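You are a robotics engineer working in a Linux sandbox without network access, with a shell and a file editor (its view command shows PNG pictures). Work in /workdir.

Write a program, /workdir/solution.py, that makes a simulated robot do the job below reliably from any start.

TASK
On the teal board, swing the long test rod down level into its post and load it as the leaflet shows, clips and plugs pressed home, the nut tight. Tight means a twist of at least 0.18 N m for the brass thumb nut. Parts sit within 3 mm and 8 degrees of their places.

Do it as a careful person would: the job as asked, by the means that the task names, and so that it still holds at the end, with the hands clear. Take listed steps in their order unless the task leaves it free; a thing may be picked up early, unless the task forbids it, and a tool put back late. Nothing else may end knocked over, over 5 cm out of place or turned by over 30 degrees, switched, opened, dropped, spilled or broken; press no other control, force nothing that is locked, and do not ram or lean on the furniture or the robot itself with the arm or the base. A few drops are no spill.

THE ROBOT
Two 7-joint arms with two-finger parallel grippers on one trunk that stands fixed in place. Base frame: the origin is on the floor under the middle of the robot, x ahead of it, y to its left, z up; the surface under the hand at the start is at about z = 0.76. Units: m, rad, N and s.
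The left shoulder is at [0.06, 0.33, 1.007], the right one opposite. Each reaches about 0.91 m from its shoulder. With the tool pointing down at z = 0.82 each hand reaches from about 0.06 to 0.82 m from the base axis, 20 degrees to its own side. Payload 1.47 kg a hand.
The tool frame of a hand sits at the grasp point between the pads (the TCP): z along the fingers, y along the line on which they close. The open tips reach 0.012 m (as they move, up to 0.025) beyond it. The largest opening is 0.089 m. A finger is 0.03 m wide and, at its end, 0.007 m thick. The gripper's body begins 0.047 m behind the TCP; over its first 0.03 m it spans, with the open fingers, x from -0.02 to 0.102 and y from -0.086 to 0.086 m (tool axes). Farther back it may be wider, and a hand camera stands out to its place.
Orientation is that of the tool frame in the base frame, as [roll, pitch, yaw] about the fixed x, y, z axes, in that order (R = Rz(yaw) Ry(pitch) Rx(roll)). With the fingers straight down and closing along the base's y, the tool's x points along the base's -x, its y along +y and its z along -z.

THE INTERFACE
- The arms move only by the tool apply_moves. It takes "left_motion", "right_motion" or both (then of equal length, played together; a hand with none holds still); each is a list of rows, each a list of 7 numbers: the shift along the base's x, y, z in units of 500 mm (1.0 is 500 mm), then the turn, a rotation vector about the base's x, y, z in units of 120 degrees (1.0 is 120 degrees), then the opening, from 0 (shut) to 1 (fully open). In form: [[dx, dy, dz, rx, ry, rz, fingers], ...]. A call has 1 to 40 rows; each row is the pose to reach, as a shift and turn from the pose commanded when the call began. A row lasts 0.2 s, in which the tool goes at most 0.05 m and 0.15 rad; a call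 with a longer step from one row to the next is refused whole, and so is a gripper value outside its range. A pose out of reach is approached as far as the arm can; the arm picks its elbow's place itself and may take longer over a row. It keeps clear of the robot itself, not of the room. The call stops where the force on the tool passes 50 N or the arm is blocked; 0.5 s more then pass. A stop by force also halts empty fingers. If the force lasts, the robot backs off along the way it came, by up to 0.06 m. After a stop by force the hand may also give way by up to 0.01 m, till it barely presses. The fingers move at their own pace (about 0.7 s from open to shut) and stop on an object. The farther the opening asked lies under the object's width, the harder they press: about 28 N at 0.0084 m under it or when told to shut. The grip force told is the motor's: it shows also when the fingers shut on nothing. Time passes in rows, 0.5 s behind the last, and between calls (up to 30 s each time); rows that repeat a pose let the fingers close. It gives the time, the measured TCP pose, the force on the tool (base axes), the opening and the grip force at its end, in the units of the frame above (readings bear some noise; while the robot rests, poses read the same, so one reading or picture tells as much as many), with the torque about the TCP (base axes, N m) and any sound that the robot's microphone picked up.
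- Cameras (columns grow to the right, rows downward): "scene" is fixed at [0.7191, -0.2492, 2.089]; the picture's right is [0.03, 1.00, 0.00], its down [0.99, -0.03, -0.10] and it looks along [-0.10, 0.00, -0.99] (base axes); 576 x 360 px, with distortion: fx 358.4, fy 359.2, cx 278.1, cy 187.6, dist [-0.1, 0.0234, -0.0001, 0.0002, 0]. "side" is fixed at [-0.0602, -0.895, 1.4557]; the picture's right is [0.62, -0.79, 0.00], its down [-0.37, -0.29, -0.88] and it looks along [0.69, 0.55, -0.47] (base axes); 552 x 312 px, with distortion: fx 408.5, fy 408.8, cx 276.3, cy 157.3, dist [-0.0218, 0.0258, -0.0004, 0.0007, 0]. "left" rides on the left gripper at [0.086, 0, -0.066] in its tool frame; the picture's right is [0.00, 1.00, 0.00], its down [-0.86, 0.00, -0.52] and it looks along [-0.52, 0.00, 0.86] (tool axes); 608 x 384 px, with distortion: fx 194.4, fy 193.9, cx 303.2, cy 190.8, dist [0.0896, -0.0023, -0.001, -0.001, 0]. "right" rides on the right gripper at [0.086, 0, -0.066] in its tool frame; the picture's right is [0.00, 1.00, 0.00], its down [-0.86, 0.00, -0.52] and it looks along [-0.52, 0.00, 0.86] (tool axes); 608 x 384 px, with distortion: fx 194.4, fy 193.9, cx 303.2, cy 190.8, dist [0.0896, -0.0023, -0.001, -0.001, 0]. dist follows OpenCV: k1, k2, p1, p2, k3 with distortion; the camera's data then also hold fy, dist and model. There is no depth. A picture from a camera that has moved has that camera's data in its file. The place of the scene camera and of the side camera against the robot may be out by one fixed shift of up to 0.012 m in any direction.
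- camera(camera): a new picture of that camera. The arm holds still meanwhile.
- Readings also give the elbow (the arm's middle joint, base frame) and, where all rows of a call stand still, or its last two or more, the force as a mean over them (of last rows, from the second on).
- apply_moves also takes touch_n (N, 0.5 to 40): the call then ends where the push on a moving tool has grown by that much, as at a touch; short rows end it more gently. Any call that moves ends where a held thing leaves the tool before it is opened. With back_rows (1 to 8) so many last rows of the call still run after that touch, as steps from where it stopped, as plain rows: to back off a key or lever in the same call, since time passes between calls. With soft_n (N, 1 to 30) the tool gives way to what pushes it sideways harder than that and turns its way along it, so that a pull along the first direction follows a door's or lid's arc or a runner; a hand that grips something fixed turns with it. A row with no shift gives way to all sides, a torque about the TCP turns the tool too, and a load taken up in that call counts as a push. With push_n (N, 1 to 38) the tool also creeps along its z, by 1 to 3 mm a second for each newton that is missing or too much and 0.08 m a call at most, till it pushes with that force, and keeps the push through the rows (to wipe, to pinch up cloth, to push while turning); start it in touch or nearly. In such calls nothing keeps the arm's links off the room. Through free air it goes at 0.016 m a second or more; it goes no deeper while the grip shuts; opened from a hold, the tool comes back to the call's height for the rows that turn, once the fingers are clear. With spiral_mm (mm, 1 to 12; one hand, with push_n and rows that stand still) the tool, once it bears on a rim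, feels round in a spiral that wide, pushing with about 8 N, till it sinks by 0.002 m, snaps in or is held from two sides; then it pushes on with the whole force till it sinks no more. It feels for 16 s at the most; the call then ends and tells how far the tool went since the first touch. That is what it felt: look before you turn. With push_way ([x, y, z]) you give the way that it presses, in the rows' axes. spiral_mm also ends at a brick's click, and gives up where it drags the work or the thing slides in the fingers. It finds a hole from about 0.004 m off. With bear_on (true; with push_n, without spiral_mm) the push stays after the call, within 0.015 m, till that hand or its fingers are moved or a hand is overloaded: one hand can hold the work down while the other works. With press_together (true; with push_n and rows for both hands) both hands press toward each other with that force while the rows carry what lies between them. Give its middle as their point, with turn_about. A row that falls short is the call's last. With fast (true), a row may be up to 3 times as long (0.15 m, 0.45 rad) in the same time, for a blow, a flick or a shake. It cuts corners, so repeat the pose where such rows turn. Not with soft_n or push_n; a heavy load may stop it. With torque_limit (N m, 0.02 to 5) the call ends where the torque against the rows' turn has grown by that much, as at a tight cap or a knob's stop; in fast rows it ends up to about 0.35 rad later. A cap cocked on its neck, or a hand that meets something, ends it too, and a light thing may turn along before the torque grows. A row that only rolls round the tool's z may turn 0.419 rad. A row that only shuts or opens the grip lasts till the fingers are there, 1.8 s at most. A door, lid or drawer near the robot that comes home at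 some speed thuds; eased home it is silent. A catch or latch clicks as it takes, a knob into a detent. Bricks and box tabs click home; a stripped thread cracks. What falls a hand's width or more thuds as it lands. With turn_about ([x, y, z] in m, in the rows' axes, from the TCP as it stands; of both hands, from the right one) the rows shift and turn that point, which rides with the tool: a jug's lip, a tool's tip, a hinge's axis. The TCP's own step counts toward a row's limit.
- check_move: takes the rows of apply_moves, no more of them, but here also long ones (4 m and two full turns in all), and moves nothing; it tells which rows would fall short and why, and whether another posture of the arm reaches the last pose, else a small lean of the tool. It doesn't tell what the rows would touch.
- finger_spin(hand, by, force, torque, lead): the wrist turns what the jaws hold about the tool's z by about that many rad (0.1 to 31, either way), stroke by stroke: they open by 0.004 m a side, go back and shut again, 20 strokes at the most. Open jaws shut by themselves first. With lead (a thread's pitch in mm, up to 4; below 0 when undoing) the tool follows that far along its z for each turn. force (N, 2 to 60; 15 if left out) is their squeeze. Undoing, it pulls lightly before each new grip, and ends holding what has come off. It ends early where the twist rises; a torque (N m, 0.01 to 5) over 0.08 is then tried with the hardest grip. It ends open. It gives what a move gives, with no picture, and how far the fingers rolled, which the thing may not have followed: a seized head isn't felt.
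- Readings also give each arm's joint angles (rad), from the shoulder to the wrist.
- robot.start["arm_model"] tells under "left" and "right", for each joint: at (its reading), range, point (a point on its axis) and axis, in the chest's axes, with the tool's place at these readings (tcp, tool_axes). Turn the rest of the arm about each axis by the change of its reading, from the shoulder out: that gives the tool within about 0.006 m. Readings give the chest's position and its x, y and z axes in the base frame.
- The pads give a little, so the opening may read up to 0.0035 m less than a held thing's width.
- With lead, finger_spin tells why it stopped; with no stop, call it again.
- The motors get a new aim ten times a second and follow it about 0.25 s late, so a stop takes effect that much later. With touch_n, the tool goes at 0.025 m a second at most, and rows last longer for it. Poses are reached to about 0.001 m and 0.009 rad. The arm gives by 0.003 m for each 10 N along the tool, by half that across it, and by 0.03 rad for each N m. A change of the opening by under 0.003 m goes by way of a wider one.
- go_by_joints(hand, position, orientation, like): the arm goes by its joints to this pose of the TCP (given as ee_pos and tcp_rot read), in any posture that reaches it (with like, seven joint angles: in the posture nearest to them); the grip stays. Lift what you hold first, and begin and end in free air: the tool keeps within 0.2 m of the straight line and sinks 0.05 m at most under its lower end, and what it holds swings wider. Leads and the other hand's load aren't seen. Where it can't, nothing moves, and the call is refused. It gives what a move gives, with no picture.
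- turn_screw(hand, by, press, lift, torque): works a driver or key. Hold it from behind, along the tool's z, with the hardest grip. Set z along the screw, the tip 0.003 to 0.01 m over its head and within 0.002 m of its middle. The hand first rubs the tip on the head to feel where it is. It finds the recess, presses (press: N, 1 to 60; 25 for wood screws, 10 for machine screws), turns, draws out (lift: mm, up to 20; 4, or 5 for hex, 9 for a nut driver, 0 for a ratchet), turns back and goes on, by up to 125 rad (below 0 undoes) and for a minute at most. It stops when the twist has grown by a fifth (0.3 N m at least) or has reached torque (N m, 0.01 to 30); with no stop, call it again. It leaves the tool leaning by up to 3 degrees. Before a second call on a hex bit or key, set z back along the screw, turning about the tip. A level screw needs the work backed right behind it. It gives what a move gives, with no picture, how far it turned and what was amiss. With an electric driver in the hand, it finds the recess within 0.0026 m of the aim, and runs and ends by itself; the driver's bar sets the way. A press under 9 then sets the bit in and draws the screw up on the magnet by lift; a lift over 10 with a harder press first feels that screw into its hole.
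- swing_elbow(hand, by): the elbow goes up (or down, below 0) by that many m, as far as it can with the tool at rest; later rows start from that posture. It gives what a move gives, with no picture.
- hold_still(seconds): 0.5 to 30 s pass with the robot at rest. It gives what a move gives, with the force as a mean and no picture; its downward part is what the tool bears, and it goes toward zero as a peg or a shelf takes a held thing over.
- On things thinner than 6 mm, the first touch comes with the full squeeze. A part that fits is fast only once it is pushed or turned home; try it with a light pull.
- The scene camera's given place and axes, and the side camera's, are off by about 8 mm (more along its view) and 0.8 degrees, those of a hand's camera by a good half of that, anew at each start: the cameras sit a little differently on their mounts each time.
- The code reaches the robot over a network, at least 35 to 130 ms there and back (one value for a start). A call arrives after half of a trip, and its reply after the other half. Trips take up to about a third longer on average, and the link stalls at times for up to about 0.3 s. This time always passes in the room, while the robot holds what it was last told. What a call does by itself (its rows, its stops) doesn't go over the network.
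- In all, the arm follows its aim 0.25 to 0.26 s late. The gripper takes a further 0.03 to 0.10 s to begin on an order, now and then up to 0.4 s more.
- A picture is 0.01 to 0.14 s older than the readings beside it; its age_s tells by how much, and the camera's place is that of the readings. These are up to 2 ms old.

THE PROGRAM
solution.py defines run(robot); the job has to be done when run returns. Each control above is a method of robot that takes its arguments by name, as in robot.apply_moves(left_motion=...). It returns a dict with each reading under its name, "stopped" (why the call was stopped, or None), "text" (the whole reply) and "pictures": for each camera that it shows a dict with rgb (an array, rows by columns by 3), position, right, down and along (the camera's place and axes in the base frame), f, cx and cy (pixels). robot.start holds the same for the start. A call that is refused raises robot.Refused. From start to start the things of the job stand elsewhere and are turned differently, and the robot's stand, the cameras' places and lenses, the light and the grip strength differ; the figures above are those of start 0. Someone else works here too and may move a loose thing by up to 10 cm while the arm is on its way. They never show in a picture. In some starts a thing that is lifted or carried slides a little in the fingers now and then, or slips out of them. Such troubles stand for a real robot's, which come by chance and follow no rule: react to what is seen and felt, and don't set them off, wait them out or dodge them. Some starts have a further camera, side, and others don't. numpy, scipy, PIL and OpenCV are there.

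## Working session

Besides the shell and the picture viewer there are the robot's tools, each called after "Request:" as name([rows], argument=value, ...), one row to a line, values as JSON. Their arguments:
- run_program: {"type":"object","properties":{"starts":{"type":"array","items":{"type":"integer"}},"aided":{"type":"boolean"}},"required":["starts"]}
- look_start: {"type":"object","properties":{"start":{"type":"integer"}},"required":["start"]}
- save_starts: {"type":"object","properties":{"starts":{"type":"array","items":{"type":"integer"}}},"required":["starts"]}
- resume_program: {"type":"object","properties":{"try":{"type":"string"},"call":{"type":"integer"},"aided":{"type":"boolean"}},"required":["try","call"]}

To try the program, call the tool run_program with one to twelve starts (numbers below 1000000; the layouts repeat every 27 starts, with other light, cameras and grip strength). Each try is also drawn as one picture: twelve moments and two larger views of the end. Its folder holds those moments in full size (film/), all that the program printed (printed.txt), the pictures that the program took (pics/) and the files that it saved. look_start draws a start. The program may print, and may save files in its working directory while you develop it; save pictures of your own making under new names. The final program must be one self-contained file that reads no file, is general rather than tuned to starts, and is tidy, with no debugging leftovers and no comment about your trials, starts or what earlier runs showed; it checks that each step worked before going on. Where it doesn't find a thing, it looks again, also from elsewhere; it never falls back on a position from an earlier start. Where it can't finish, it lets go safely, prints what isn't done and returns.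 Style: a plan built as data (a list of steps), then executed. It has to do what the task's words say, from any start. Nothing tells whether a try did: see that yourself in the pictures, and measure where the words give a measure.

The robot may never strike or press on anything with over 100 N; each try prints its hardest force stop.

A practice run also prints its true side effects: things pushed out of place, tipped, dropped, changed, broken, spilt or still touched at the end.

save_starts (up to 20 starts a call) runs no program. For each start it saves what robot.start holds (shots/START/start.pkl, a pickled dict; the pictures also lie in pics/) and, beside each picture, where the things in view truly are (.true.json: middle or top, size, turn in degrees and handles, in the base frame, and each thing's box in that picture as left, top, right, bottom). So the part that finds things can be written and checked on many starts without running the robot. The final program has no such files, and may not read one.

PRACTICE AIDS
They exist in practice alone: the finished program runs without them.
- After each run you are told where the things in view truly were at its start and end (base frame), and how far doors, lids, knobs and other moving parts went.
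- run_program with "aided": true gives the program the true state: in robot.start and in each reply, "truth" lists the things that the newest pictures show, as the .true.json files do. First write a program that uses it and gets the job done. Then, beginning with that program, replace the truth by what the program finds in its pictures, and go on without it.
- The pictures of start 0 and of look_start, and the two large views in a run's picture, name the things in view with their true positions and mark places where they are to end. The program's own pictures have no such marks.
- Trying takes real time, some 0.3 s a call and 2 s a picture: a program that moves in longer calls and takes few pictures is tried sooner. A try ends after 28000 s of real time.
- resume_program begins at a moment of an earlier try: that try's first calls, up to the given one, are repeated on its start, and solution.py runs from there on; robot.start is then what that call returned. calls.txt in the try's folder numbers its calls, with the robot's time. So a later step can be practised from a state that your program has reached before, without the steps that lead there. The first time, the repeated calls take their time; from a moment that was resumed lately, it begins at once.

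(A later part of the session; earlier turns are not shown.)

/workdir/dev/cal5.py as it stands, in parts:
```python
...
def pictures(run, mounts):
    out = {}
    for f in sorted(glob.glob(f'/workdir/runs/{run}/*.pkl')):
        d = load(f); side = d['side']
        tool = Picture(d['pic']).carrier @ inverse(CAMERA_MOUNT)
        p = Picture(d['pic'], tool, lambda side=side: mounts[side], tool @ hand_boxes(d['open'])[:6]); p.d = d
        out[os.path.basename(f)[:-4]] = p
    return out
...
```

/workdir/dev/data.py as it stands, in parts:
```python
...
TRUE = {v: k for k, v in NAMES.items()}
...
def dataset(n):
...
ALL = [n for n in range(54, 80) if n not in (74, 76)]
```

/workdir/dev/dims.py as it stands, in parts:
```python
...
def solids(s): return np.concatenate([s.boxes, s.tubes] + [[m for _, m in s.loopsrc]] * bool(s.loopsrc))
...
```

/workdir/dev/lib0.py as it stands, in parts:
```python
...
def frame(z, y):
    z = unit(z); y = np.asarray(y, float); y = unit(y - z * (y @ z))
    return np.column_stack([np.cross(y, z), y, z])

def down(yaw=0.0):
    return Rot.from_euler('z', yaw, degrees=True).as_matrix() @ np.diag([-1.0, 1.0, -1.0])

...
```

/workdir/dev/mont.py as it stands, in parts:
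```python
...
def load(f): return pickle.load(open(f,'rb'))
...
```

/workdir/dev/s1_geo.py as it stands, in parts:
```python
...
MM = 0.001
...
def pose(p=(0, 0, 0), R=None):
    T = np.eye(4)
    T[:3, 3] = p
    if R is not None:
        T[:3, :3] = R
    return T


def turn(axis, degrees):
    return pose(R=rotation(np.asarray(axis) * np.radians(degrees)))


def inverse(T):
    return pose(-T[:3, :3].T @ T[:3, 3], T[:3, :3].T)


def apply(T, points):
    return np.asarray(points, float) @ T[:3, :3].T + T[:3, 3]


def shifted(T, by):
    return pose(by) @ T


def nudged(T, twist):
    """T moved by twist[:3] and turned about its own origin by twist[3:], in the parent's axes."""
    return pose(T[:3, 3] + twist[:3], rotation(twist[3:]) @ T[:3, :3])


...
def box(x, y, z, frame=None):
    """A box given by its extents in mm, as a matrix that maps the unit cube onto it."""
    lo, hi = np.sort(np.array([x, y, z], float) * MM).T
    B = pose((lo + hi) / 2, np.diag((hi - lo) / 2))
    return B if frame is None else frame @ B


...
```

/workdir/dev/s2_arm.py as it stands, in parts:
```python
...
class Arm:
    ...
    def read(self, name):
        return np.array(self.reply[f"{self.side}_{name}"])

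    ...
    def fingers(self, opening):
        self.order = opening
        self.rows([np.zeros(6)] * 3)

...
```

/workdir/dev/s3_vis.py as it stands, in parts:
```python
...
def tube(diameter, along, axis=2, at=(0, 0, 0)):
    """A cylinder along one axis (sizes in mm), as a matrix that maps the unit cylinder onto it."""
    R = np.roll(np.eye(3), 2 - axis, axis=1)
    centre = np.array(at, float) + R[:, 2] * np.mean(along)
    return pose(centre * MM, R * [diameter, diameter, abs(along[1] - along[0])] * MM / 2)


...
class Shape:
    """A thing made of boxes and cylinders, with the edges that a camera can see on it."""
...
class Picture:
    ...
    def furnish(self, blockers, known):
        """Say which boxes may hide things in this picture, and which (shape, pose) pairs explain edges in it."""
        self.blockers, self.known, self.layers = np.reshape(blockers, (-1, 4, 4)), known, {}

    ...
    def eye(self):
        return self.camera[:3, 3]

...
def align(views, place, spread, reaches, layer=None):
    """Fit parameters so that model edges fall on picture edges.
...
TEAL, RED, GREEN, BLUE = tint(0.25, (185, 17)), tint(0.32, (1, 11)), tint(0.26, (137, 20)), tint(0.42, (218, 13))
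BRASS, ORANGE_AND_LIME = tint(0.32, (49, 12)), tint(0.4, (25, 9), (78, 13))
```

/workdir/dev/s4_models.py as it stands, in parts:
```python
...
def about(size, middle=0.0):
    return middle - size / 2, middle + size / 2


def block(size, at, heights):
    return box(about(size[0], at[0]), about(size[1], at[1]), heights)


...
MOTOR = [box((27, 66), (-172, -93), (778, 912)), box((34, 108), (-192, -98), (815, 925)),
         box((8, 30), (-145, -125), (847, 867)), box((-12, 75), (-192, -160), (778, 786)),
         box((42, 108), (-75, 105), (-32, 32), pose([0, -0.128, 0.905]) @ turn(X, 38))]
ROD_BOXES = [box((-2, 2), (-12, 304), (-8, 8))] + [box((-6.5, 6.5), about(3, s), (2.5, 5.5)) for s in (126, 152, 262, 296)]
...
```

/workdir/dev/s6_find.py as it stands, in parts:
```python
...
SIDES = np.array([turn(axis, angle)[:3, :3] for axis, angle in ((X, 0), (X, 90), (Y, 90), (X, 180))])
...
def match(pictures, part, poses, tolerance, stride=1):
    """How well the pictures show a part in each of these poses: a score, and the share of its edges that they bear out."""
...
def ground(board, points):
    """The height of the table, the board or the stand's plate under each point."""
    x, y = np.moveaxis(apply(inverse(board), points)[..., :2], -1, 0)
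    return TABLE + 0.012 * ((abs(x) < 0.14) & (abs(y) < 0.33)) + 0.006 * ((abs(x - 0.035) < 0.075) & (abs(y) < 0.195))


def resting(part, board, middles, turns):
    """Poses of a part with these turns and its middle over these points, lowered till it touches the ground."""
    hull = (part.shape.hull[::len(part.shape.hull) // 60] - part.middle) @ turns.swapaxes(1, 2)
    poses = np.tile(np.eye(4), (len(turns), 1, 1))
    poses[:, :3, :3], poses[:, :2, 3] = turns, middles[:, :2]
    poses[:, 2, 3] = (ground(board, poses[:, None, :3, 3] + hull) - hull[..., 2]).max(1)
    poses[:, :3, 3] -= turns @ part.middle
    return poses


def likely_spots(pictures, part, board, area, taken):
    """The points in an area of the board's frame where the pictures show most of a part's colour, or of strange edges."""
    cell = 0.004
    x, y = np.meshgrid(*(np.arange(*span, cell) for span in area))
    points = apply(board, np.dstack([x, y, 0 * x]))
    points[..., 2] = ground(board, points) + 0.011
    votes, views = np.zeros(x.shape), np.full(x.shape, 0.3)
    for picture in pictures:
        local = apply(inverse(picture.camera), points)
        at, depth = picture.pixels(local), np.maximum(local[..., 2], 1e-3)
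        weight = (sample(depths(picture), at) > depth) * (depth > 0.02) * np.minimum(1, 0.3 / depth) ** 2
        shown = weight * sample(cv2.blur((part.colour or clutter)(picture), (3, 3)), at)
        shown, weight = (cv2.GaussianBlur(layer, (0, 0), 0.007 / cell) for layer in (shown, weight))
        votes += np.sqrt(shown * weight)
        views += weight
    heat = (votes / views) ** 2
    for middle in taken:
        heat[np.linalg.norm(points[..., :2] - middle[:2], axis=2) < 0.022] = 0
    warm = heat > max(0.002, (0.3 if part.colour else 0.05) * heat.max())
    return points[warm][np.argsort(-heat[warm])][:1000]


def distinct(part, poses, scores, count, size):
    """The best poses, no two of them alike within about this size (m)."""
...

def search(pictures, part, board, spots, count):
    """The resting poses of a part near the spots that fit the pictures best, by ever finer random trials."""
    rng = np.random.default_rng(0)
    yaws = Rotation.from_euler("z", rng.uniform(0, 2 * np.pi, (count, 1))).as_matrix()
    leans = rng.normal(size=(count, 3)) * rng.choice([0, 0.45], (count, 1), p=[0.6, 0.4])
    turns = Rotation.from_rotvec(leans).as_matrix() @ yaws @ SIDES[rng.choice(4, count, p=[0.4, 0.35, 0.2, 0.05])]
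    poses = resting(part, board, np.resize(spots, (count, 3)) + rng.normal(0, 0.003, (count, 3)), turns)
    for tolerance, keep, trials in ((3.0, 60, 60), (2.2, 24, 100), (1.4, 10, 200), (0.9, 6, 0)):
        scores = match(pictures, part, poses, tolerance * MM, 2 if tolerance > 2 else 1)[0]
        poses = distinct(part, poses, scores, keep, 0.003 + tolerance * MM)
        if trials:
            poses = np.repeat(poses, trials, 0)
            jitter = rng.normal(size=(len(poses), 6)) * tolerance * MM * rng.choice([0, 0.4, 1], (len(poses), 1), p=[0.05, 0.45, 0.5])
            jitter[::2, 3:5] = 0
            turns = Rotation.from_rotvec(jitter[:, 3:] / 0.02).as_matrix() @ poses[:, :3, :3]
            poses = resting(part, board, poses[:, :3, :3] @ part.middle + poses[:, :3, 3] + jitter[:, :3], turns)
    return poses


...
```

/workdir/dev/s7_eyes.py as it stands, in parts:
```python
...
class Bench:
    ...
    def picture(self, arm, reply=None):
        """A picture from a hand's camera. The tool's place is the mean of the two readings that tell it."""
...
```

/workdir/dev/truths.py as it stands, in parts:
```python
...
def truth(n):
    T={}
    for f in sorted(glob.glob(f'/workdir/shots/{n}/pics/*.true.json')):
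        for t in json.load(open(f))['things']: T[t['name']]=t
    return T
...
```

```bash
cd /workdir
cat > dev/s5_parts.py <<'EOF'


UPRIGHT, ON_SIDE, ON_END = [np.eye(4)], [turn(X, 90), turn(X, -90)], [turn(Y, 90), turn(Y, -90)]


class Part:
    """A loose part. Its frame has the origin under its middle, x along its length and z up as it is fitted.

    holds: where fingers may grip it, as (turn of the closing line from y, width, half length, heights), in mm.
    seat: its place in the board's frame. entry: how far (mm) it goes in from the first touch.
    rests: the ways in which it can be put down. push: the force (N) that presses it home.
    proud: how far (mm) above its seat the hand may leave it, to be pressed home from above.
    """

    def __init__(self, name, colour, shape, holds=(), seat=None, entry=0, rests=UPRIGHT, push=0, proud=0):
        self.name, self.colour, self.shape, self.holds = name, colour, shape, holds
        self.seat, self.entry, self.rests, self.push, self.proud = seat, entry * MM, rests, push, proud * MM
        self.is_round = len(shape.boxes) == 0
        self.turns = np.array([turn(Z, a) for a in range(0, 360, 15 if self.is_round else 180)])
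        rounded = [C @ turn(Z, a) @ np.diag([0.97, 0.42, 1, 1]) for C in shape.tubes for a in (0, 45, 90, 135)]
        self.solids = np.reshape(list(shape.boxes) + rounded, (-1, 4, 4))
        self.middle = (shape.hull.max(0) + shape.hull.min(0)) / 2

    def overturned(self, T):
        """The pose in which its bulk is where it is in T, but the other way up."""
        bulk = pose(self.solids[np.argmax(np.abs(np.linalg.det(self.solids))), :3, 3])
        return T @ bulk @ turn(X, 180) @ inverse(bulk)

    def differ(self, A, B):
        """Distance (m) and angle (degrees) between two of its poses, its symmetry allowed for."""
        cosine = A[:3, 2] @ B[:3, 2] if self.is_round else min(A[:3, 2] @ B[:3, 2], abs(A[:3, 0] @ B[:3, 0]))
        return np.linalg.norm(apply(A, self.middle) - apply(B, self.middle)), np.degrees(np.arccos(min(1.0, cosine)))


def seat(x, y, z):
    return pose(np.array([x, y, z]) * MM) @ turn(Z, 90)


def bore(diameter, height):
    """The two rims of a hole along z."""
    return [("ring", tube(diameter, (0, height)) @ turn(X, flip)) for flip in (0, 180)]


def disc(name, colour, diameter, height, z, entry):
    shape = Shape(tubes=[tube(diameter, (0, height))], loops=bore(9, height))
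    holds = [(a, diameter, 1, (0, height)) for a in range(0, 180, 15)]
    return Part(name, colour, shape, holds, seat(20, 145, z), entry)


POST = Part("rest post", BLUE,
            Shape([block((14, 8), (0, 0), (0, 14)), block((21.7, 17.6), (0, 0), (14, 69))]
                  + [box(about(21.7), (s * 3, s * 8.8), (69, 81.5)) for s in (1, -1)], rounding=0.5),
            [(0, 17.6, 10, (55, 75)), (90, 21.7, 8, (55, 75))], seat(20, 75, 779), 14, ON_SIDE + ON_END, push=12)
LEVEL = Part("bubble level", ORANGE_AND_LIME,
             Shape([box(about(44), about(15.7), (12, 18))]
                   + [box(about(20), (s * 3.8, s * 7.85), (0, 12)) for s in (1, -1)]
                   + [box((s * 16, s * 22), about(15.7), (18, 29)) for s in (1, -1)],
                   [tube(10.2, about(32), 0, (0, 0, 23.3))], rounding=0.7),
             [(0, 15.7, 10, (5, 18)), (90, 44, 7, (13, 28))], seat(20, 5, 853.3), 12, UPRIGHT + ON_SIDE, push=12)
SADDLE = Part("weight saddle", None,
              Shape([box(about(28), about(22), (17, 25))] + [box(about(28), (s * 2.35, s * 11), (0, 17)) for s in (1, -1)],
                    [tube(7.7, (25, 69.5))], rounding=0.4),
              [(0, 22, 13, (4, 25)), (90, 28, 10, (14, 25))], seat(20, 145, 849), 17, UPRIGHT + ON_SIDE + ON_END, push=12)
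LARGE = disc("large weight", slate, 52, 12, 874, 44.5)
MEDIUM = disc("medium weight", RED, 40, 10.5, 886, 32.5)
SMALL = disc("small weight", GREEN, 29.6, 10, 896.5, 22)
WEIGHTS = [LARGE, MEDIUM, SMALL]
NUT = Part("thumb nut", BRASS, Shape(tubes=[tube(25.6, (3.5, 14)), tube(16, (0, 3.5))], loops=bore(8.5, 14)),
           [(a, 25.5, 1, (3.5, 14)) for a in range(0, 180, 15)], seat(20, 145, 906.5), 12, proud=6.9)
PLUG = Part("power plug", RED,
            Shape([box(about(27.5), about(12.5), (12.3, 36))]
                  + [box((s * 3, s * 9), about(2.8), (0, 12.3)) for s in (1, -1)], rounding=1.2),
            [(0, 12.5, 12, (14, 35)), (90, 27.5, 5, (14, 35))], seat(-20, -165, 780), 12, ON_SIDE, push=25, proud=4.5)
PARTS = [POST, LEVEL, SADDLE, LARGE, MEDIUM, SMALL, NUT, PLUG]
POST_IN_HOLDER = seat(30, -260, 773)
ROD_END = Part("test rod", None, Shape([box((-2, 2), (222, 303), (-8, 8))] + ROD_BOXES[-2:]))
EOF
python3 - <<'EOF'
s = open('dev/s6_find.py').read()
a = s.index('def resting('); b = s.index('def likely_spots')
s = s[:a] + '''def stirred(part, poses, twists):
    """Poses of a part, moved by twists[:, :3] and turned about its middle by twists[:, 3:]."""
    out = np.tile(np.eye(4), (len(twists), 1, 1))
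    out[:, :3, :3] = Rotation.from_rotvec(twists[:, 3:]).as_matrix() @ poses[..., :3, :3]
    out[:, :3, 3] = poses[..., :3, 3] + twists[:, :3] + (poses[..., :3, :3] - out[:, :3, :3]) @ part.middle
    return out


def resting(part, board, poses):
    """Poses of a part, raised or lowered till it touches the ground."""
    hull = part.shape.hull[::len(part.shape.hull) // 60] @ poses[:, :3, :3].swapaxes(1, 2) + poses[:, None, :3, 3]
    out = poses.copy()
    out[:, 2, 3] += (ground(board, hull) - hull[..., 2]).max(1)
    return out


''' + s[b:]
a = s.index('def search(')
s = s[:a] + '''def climb(pictures, part, poses, vary):
    """The few best poses that ever finer random trials reach from these; vary(poses, twists) makes the trials."""
    rng = np.random.default_rng(0)
    for tolerance, keep, trials in ((3.0, 60, 60), (2.2, 24, 100), (1.4, 10, 200), (0.9, 6, 0)):
        scores = match(pictures, part, poses, tolerance * MM, 2 if tolerance > 2 else 1)[0]
        poses = distinct(part, poses, scores, keep, 0.003 + tolerance * MM)
        if trials:
            poses = np.repeat(poses, trials, 0)
            sizes = tolerance * MM * rng.choice([0, 0.4, 1], (len(poses), 1), p=[0.05, 0.45, 0.5])
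            poses = vary(poses, rng.normal(size=(len(poses), 6)) * sizes * [1, 1, 1, 50, 50, 50])
    return poses


def search(pictures, part, board, spots):
    """The poses in which a part may lie on the ground near the spots, the likeliest first."""
    rng = np.random.default_rng(0)
    count = np.clip(60 * len(spots), 8000, 20000 if part.colour else 60000)
    yaws = Rotation.from_euler("z", rng.uniform(0, 2 * np.pi, (count, 1))).as_matrix()
    poses = np.tile(np.eye(4), (count, 1, 1))
    poses[:, :3, :3] = yaws @ SIDES[rng.choice(4, count, p=[0.4, 0.35, 0.2, 0.05])]
    poses[:, :3, 3] = np.resize(spots, (count, 3)) - poses[:, :3, :3] @ part.middle
    leans = rng.normal(size=(count, 3)) * rng.choice([0, 0.45], (count, 1), p=[0.6, 0.4])

    def vary(poses, twists):
        twists[::2, 3:5] = 0
        return resting(part, board, stirred(part, poses, twists))
    return climb(pictures, part, resting(part, board, stirred(part, poses, np.c_[rng.normal(0, 0.003, (count, 3)), leans])), vary)


def sharpen(pictures, part, T, spread=(0.002,) * 3 + (0.1,) * 3, axes=np.eye(3)):
    """A part's pose, fitted closely to the edges in the pictures; spread: how free it is along and about the axes."""
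    def moved(x):
        return nudged(T @ pose(part.middle), np.r_[axes @ x[:3], axes @ x[3:]]) @ pose(-part.middle)
    return moved(align([(p, part.shape) for p in pictures], lambda x, i: inverse(pictures[i].camera) @ moved(x), spread, (3, 2, 1.5, 1.5)))


def flattened(pictures, part, board, T):
    """The pose in which a part lies flat on the ground, if T is nearly that; else None."""
    k = 2 if part.is_round else np.argmax(np.abs(T[2, :3]))
    lean = np.cross(T[:3, k] * np.sign(T[2, k]), Z)
    flat = resting(part, board, stirred(part, T, np.r_[0, 0, 0, lean][None]))[0]
    if np.linalg.norm(lean) > 0.13 or part.differ(flat, T)[0] > 0.004:
        return None
    return sharpen(pictures, part, flat, (0.002, 0.002, 1e-6, 1e-6, 1e-6, 0.1))


def best_fit(pictures, part, board, spots, guess):
    """The pose of a part, on the ground near the spots or anywhere near the guess, that close pictures show best."""
    twists = np.random.default_rng(0).normal(size=(3000, 6)) * np.linspace(0, 1, 3000)[:, None] * ([0.007] * 3 + [0.25] * 3)
    poses = list(climb(pictures, part, stirred(part, guess, twists), functools.partial(stirred, part))[:1])
    poses += list(search(pictures, part, board, spots)[:3]) if len(spots) else []
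    poses = [sharpen(pictures, part, T) for T in poses]
    best = poses[np.argmax(match(pictures, part, np.array(poses), 0.6 * MM)[0])]
    poses.append(sharpen(pictures, part, part.overturned(best)))
    flat = [T for T in (flattened(pictures, part, board, T) for T in poses) if T is not None]
    scores = match(pictures, part, np.array(flat + poses), 0.6 * MM)[0]
    scores[:len(flat)] *= 1.12
    best = (flat + poses)[np.argmax(scores)]
    return part.overturned(best) if part in WEIGHTS and best[2, 2] < 0 else best


def fit_in_hand(picture, part, expected):
    """The pose of a part that may have slid and turned between the pads since it had the expected one."""
    axes = picture.carrier[:3, :3]

    def vary(poses, twists):
        return stirred(part, poses, (twists * [1, 0, 1, 0, 1, 0]) @ np.kron(np.eye(2), axes.T))
    twists = np.random.default_rng(0).normal(size=(5000, 6)) * np.linspace(0, 1, 5000)[:, None] * ([0.009] * 3 + [0.35] * 3)
    poses = [expected] + list(climb([picture], part, vary(expected, twists), vary)[:2])
    poses = np.array([sharpen([picture], part, T, (0.002, 1e-5, 0.002, 1e-4, 0.05, 1e-4), axes) for T in poses])
    return poses[np.argmax(match([picture], part, poses, 0.6 * MM)[0] * [1.15, 1, 1][:len(poses)])]


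def shown(picture, part, T):
    """How clearly a picture shows a part in a pose: about 1 if it is plainly there, under 0.5 if it isn't."""
    return match([picture], part, T[None], 0.8 * MM)[1][0] / (0.8 if part.colour else 0.45)
'''
open('dev/s6_find.py', 'w').write(s)
s = open('dev/s4_models.py').read()
s = s.replace("box((-12, 75), (-192, -160), (778, 786))", "box((-12, 75), (-192, -160), (778, 785))")
open('dev/s4_models.py', 'w').write(s)
EOF
cat > dev/f4.py <<'EOF'
exec(open('/workdir/dev/data.py').read())
import time
out = {}; old = {**pickle.load(open('/workdir/dev/closea.pk', 'rb')), **pickle.load(open('/workdir/dev/closeb.pk', 'rb'))}
for n in [int(a) for a in sys.argv[2:]] or ALL:
    d = dataset(n); B = d['board']; line = f'{n}'; t0 = time.time(); rng = np.random.default_rng(n)
    places = {p: old[n, p.name][0] for p in PARTS if (n, p.name) in old}; places[POST] = B @ POST_IN_HOLDER
    for part in [LEVEL, MEDIUM, SMALL, NUT, PLUG, LARGE, SADDLE]:
        ps = [p for p in d['pics'] if p.name == part.name]
        if part not in places: line += ' | -'; continue
        for p in ps: p.furnish(np.concatenate([p.blockers] + [T @ q.solids for q, T in places.items() if q is not part]), p.known)
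        t = ps[-1].truth[TRUE[part]]; true = np.array(t['centre'])
        spots = true + rng.normal(0, .003, 3) + rng.normal(0, .004, (100, 3))
        T = best_fit(ps, part, B, spots, stirred(part, places[part], rng.normal(0, 1, (1, 6)) * ([.003] * 3 + [.3] * 3))[0]); out[n, part.name] = T,
        c = apply(T, part.middle); err = np.linalg.norm(c - true) * 1000
        tilt = np.degrees(np.arccos(min(1, T[2, 2]))); dt = abs(tilt - t['tilt'])
        # false positives: the same pictures, a place nearby where the part is not
        far = true + [0, .07 * (1 if true[1] < B[1, 3] else -1), 0]; F = best_fit(ps, part, B, far + rng.normal(0, .008, (100, 3)), shifted(T, far - true))
        line += f' | {part.name.split()[-1 if "weight" not in part.name[3:] else 0][:4]} {err:.1f} t{dt:.0f} ' + ','.join(f'{10 * shown(p, part, T):.0f}' for p in ps) + ' f' + ','.join(f'{10 * shown(p, part, F):.0f}' for p in ps) + (' !!' if err > 2 or dt > 4 else '')
    print(line, f'{time.time() - t0:.0f}s', flush=True)
pickle.dump(out, open(f'/tmp/close{sys.argv[1]}.pk', 'wb'))
EOF
(python3 dev/f4.py a 54 55 56 57 58 59 60 61 62 63 64 65 > /tmp/a.txt 2>&1 & python3 dev/f4.py b 66 67 68 69 70 71 72 73 75 77 78 79 > /tmp/b.txt 2>&1; wait); cat /tmp/a.txt /tmp/b.txt
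```

```text
54 | leve 0.5 t0 9,11 f0,2 | medi 0.6 t0 13,11 f5,0 | smal 0.4 t0 11,11 f7,4 | nut 0.8 t0 11,11 f4,0 | plug 0.4 t0 11,9 f6,0 | larg 0.1 t0 10,9 f2,5 | sadd 0.6 t0 8,13 f1,7 35s
55 | leve 0.5 t0 12,9 f0,4 | medi 0.4 t0 14,14 f3,5 | - | nut 0.3 t1 12,12 f3,0 | plug 0.4 t1 9,10 f0,7 | larg 0.1 t0 11,11 f3,6 | sadd 0.4 t0 12,9 f10,7 27s
56 | leve 0.7 t0 10,10 f6,0 | medi 0.3 t0 13,13 f0,0 | smal 0.6 t0 12,12 f0,0 | nut 0.4 t0 10,10 f5,4 | plug 0.2 t0 11,11 f0,0 | larg 0.3 t0 11,9 f11,0 | sadd 0.8 t0 8,9 f-1,3 28s
57 | leve 0.8 t0 10,10 f4,0 | medi 1.0 t1 12,9 f0,3 | smal 0.3 t0 13,11 f5,5 | nut 3.6 t76 9,10 f4,-0 !! | plug 0.9 t1 7,8 f6,4 | larg 0.2 t0 12,10 f6,0 | sadd 1.0 t0 10,11 f0,0 25s
58 | leve 0.4 t0 10,9 f4,0 | medi 0.3 t0 13,13 f0,6 | smal 0.3 t0 13,11 f5,5 | nut 0.4 t0 10,11 f0,0 | plug 1.3 t0 11,8 f4,2 | - | sadd 1.2 t0 11,13 f8,3 24s
59 | leve 0.4 t0 9,10 f0,0 | medi 0.9 t1 14,13 f0,0 | smal 0.6 t1 11,11 f0,6 | nut 0.4 t0 10,11 f5,0 | plug 0.5 t0 12,10 f7,2 | larg 1.4 t1 11,9 f1,10 | sadd 0.6 t0 12,12 f14,1 28s
60 | leve 0.7 t0 10,10 f6,0 | medi 0.4 t0 13,12 f4,0 | smal 0.6 t3 11,10 f0,6 | nut 1.0 t0 9,12 f5,5 | plug 1.2 t0 10,10 f0,4 | larg 0.7 t0 11,9 f5,0 | sadd 1.4 t0 9,10 f5,11 30s
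61 | leve 0.6 t0 11,10 f5,0 | medi 0.6 t1 15,13 f3,0 | smal 0.5 t0 11,11 f0,0 | nut 2.1 t4 11,11 f5,5 !! | plug 0.2 t0 11,12 f0,0 | larg 0.5 t0 10,11 f5,0 | sadd 0.6 t0 12,10 f-0,0 30s
62 | leve 0.5 t0 9,10 f6,6 | medi 0.4 t0 13,12 f6,0 | smal 0.4 t0 11,12 f6,0 | nut 0.3 t0 8,10 f6,0 | plug 1.8 t0 10,10 f7,6 | larg 0.3 t0 10,11 f6,6 | sadd 1.3 t0 12,10 f10,4 29s
63 | leve 0.4 t0 10,11 f6,0 | medi 0.5 t0 12,12 f4,4 | smal 0.2 t0 11,10 f5,0 | nut 0.5 t0 10,12 f4,0 | plug 0.3 t0 9,8 f0,0 | larg 0.2 t0 12,11 f6,2 | sadd 0.4 t0 12,11 f0,1 27s
64 | leve 0.4 t0 9,11 f0,0 | medi 0.4 t0 13,12 f0,0 | smal 0.4 t0 11,12 f0,0 | nut 1.4 t4 11,9 f3,0 | plug 1.1 t0 10,13 f0,0 | larg 1.2 t0 13,11 f4,10 | sadd 0.9 t0 13,13 f0,0 27s
65 | leve 0.9 t0 9,11 f7,0 | medi 0.7 t0 14,12 f5,5 | smal 0.3 t0 12,9 f4,0 | nut 1.2 t5 11,10 f6,0 !! | plug 0.6 t0 11,11 f0,0 | larg 0.5 t0 9,11 f9,0 | sadd 1.0 t0 11,13 f-0,8 25s
66 | leve 1.3 t0 10,10 f0,1 | medi 0.3 t0 11,13 f5,0 | smal 0.7 t1 12,11 f0,0 | nut 0.3 t0 10,8 f0,0 | plug 0.4 t0 12,9 f0,0 | larg 0.9 t1 7,8 f3,4 | sadd 0.6 t0 10,12 f-0,-0 36s
67 | leve 0.5 t0 11,11 f0,6 | medi 0.4 t0 12,12 f0,5 | smal 0.2 t0 12,10 f5,0 | nut 0.4 t0 12,11 f4,0 | plug 0.4 t0 9,9 f7,0 | larg 0.9 t0 10,9 f4,3 | sadd 1.0 t0 8,13 f4,3 32s
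68 | leve 1.9 t0 9,9 f0,2 | medi 0.7 t0 13,11 f0,5 | smal 0.5 t0 10,10 f6,2 | nut 1.1 t0 10,10 f4,0 | plug 1.2 t2 9,9 f7,2 | larg 1.1 t0 11,10 f0,4 | sadd 1.1 t0 9,10 f3,14 27s
69 | leve 0.5 t0 11,10 f0,3 | medi 0.5 t0 13,14 f6,0 | smal 0.1 t0 11,12 f5,0 | nut 0.2 t0 11,11 f6,0 | plug 1.3 t2 11,8 f5,0 | larg 0.3 t0 10,11 f4,0 | sadd 0.6 t0 11,12 f7,8 26s
70 | leve 0.8 t0 9,8 f2,1 | medi 1.1 t0 12,13 f0,5 | smal 0.4 t0 9,10 f5,0 | nut 0.3 t0 10,10 f0,0 | plug 0.2 t0 11,9 f0,6 | larg 1.1 t1 11,11 f0,0 | sadd 1.0 t0 11,11 f5,13 29s
71 | leve 0.5 t0 11,11 f0,0 | medi 0.5 t0 12,13 f7,4 | smal 0.2 t0 10,11 f3,5 | nut 0.3 t0 12,9 f3,4 | plug 0.9 t0 11,11 f0,0 | larg 0.3 t0 10,9 f4,0 | sadd 0.4 t0 10,11 f11,-0 27s
72 | leve 0.7 t0 8,10 f0,4 | - | smal 0.4 t0 12,10 f4,5 | nut 0.4 t0 11,10 f0,0 | plug 0.7 t0 12,8 f13,7 | larg 0.4 t0 11,11 f4,5 | sadd 0.5 t0 12,11 f0,7 27s
73 | leve 0.6 t0 9,9 f3,7 | medi 1.1 t0 15,12 f4,7 | smal 1.3 t0 13,11 f4,0 | nut 0.2 t0 10,11 f0,0 | plug 0.6 t1 8,7 f0,4 | larg 1.1 t0 13,12 f15,0 | - 25s
75 | leve 0.6 t0 9,10 f0,0 | medi 0.3 t0 13,12 f3,0 | smal 0.8 t1 12,12 f3,0 | nut 0.5 t0 11,9 f6,0 | plug 0.4 t0 10,10 f0,3 | larg 0.5 t0 10,11 f7,4 | sadd 0.6 t0 8,7 f8,4 30s
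77 | leve 0.5 t0 11,10 f0,4 | medi 0.6 t0 14,13 f0,7 | smal 0.1 t0 11,11 f0,4 | nut 0.2 t0 10,8 f5,0 | plug 0.7 t0 0,9 f4,6 | larg 1.3 t0 10,11 f4,3 | sadd 0.4 t0 11,10 f5,2 25s
78 | leve 0.6 t0 10,10 f5,0 | medi 0.4 t0 14,12 f0,5 | smal 0.7 t0 12,10 f0,3 | nut 1.0 t2 12,9 f7,0 | plug 0.7 t0 12,10 f0,5 | larg 1.6 t1 9,10 f4,3 | sadd 0.8 t0 10,14 f0,3 24s
79 | leve 0.8 t0 10,10 f0,0 | medi 1.3 t1 12,12 f5,0 | smal 0.9 t0 12,9 f0,0 | nut 0.2 t0 12,12 f6,4 | - | larg 1.5 t2 6,9 f5,7 | sadd 1.1 t1 8,9 f8,4 25s
```

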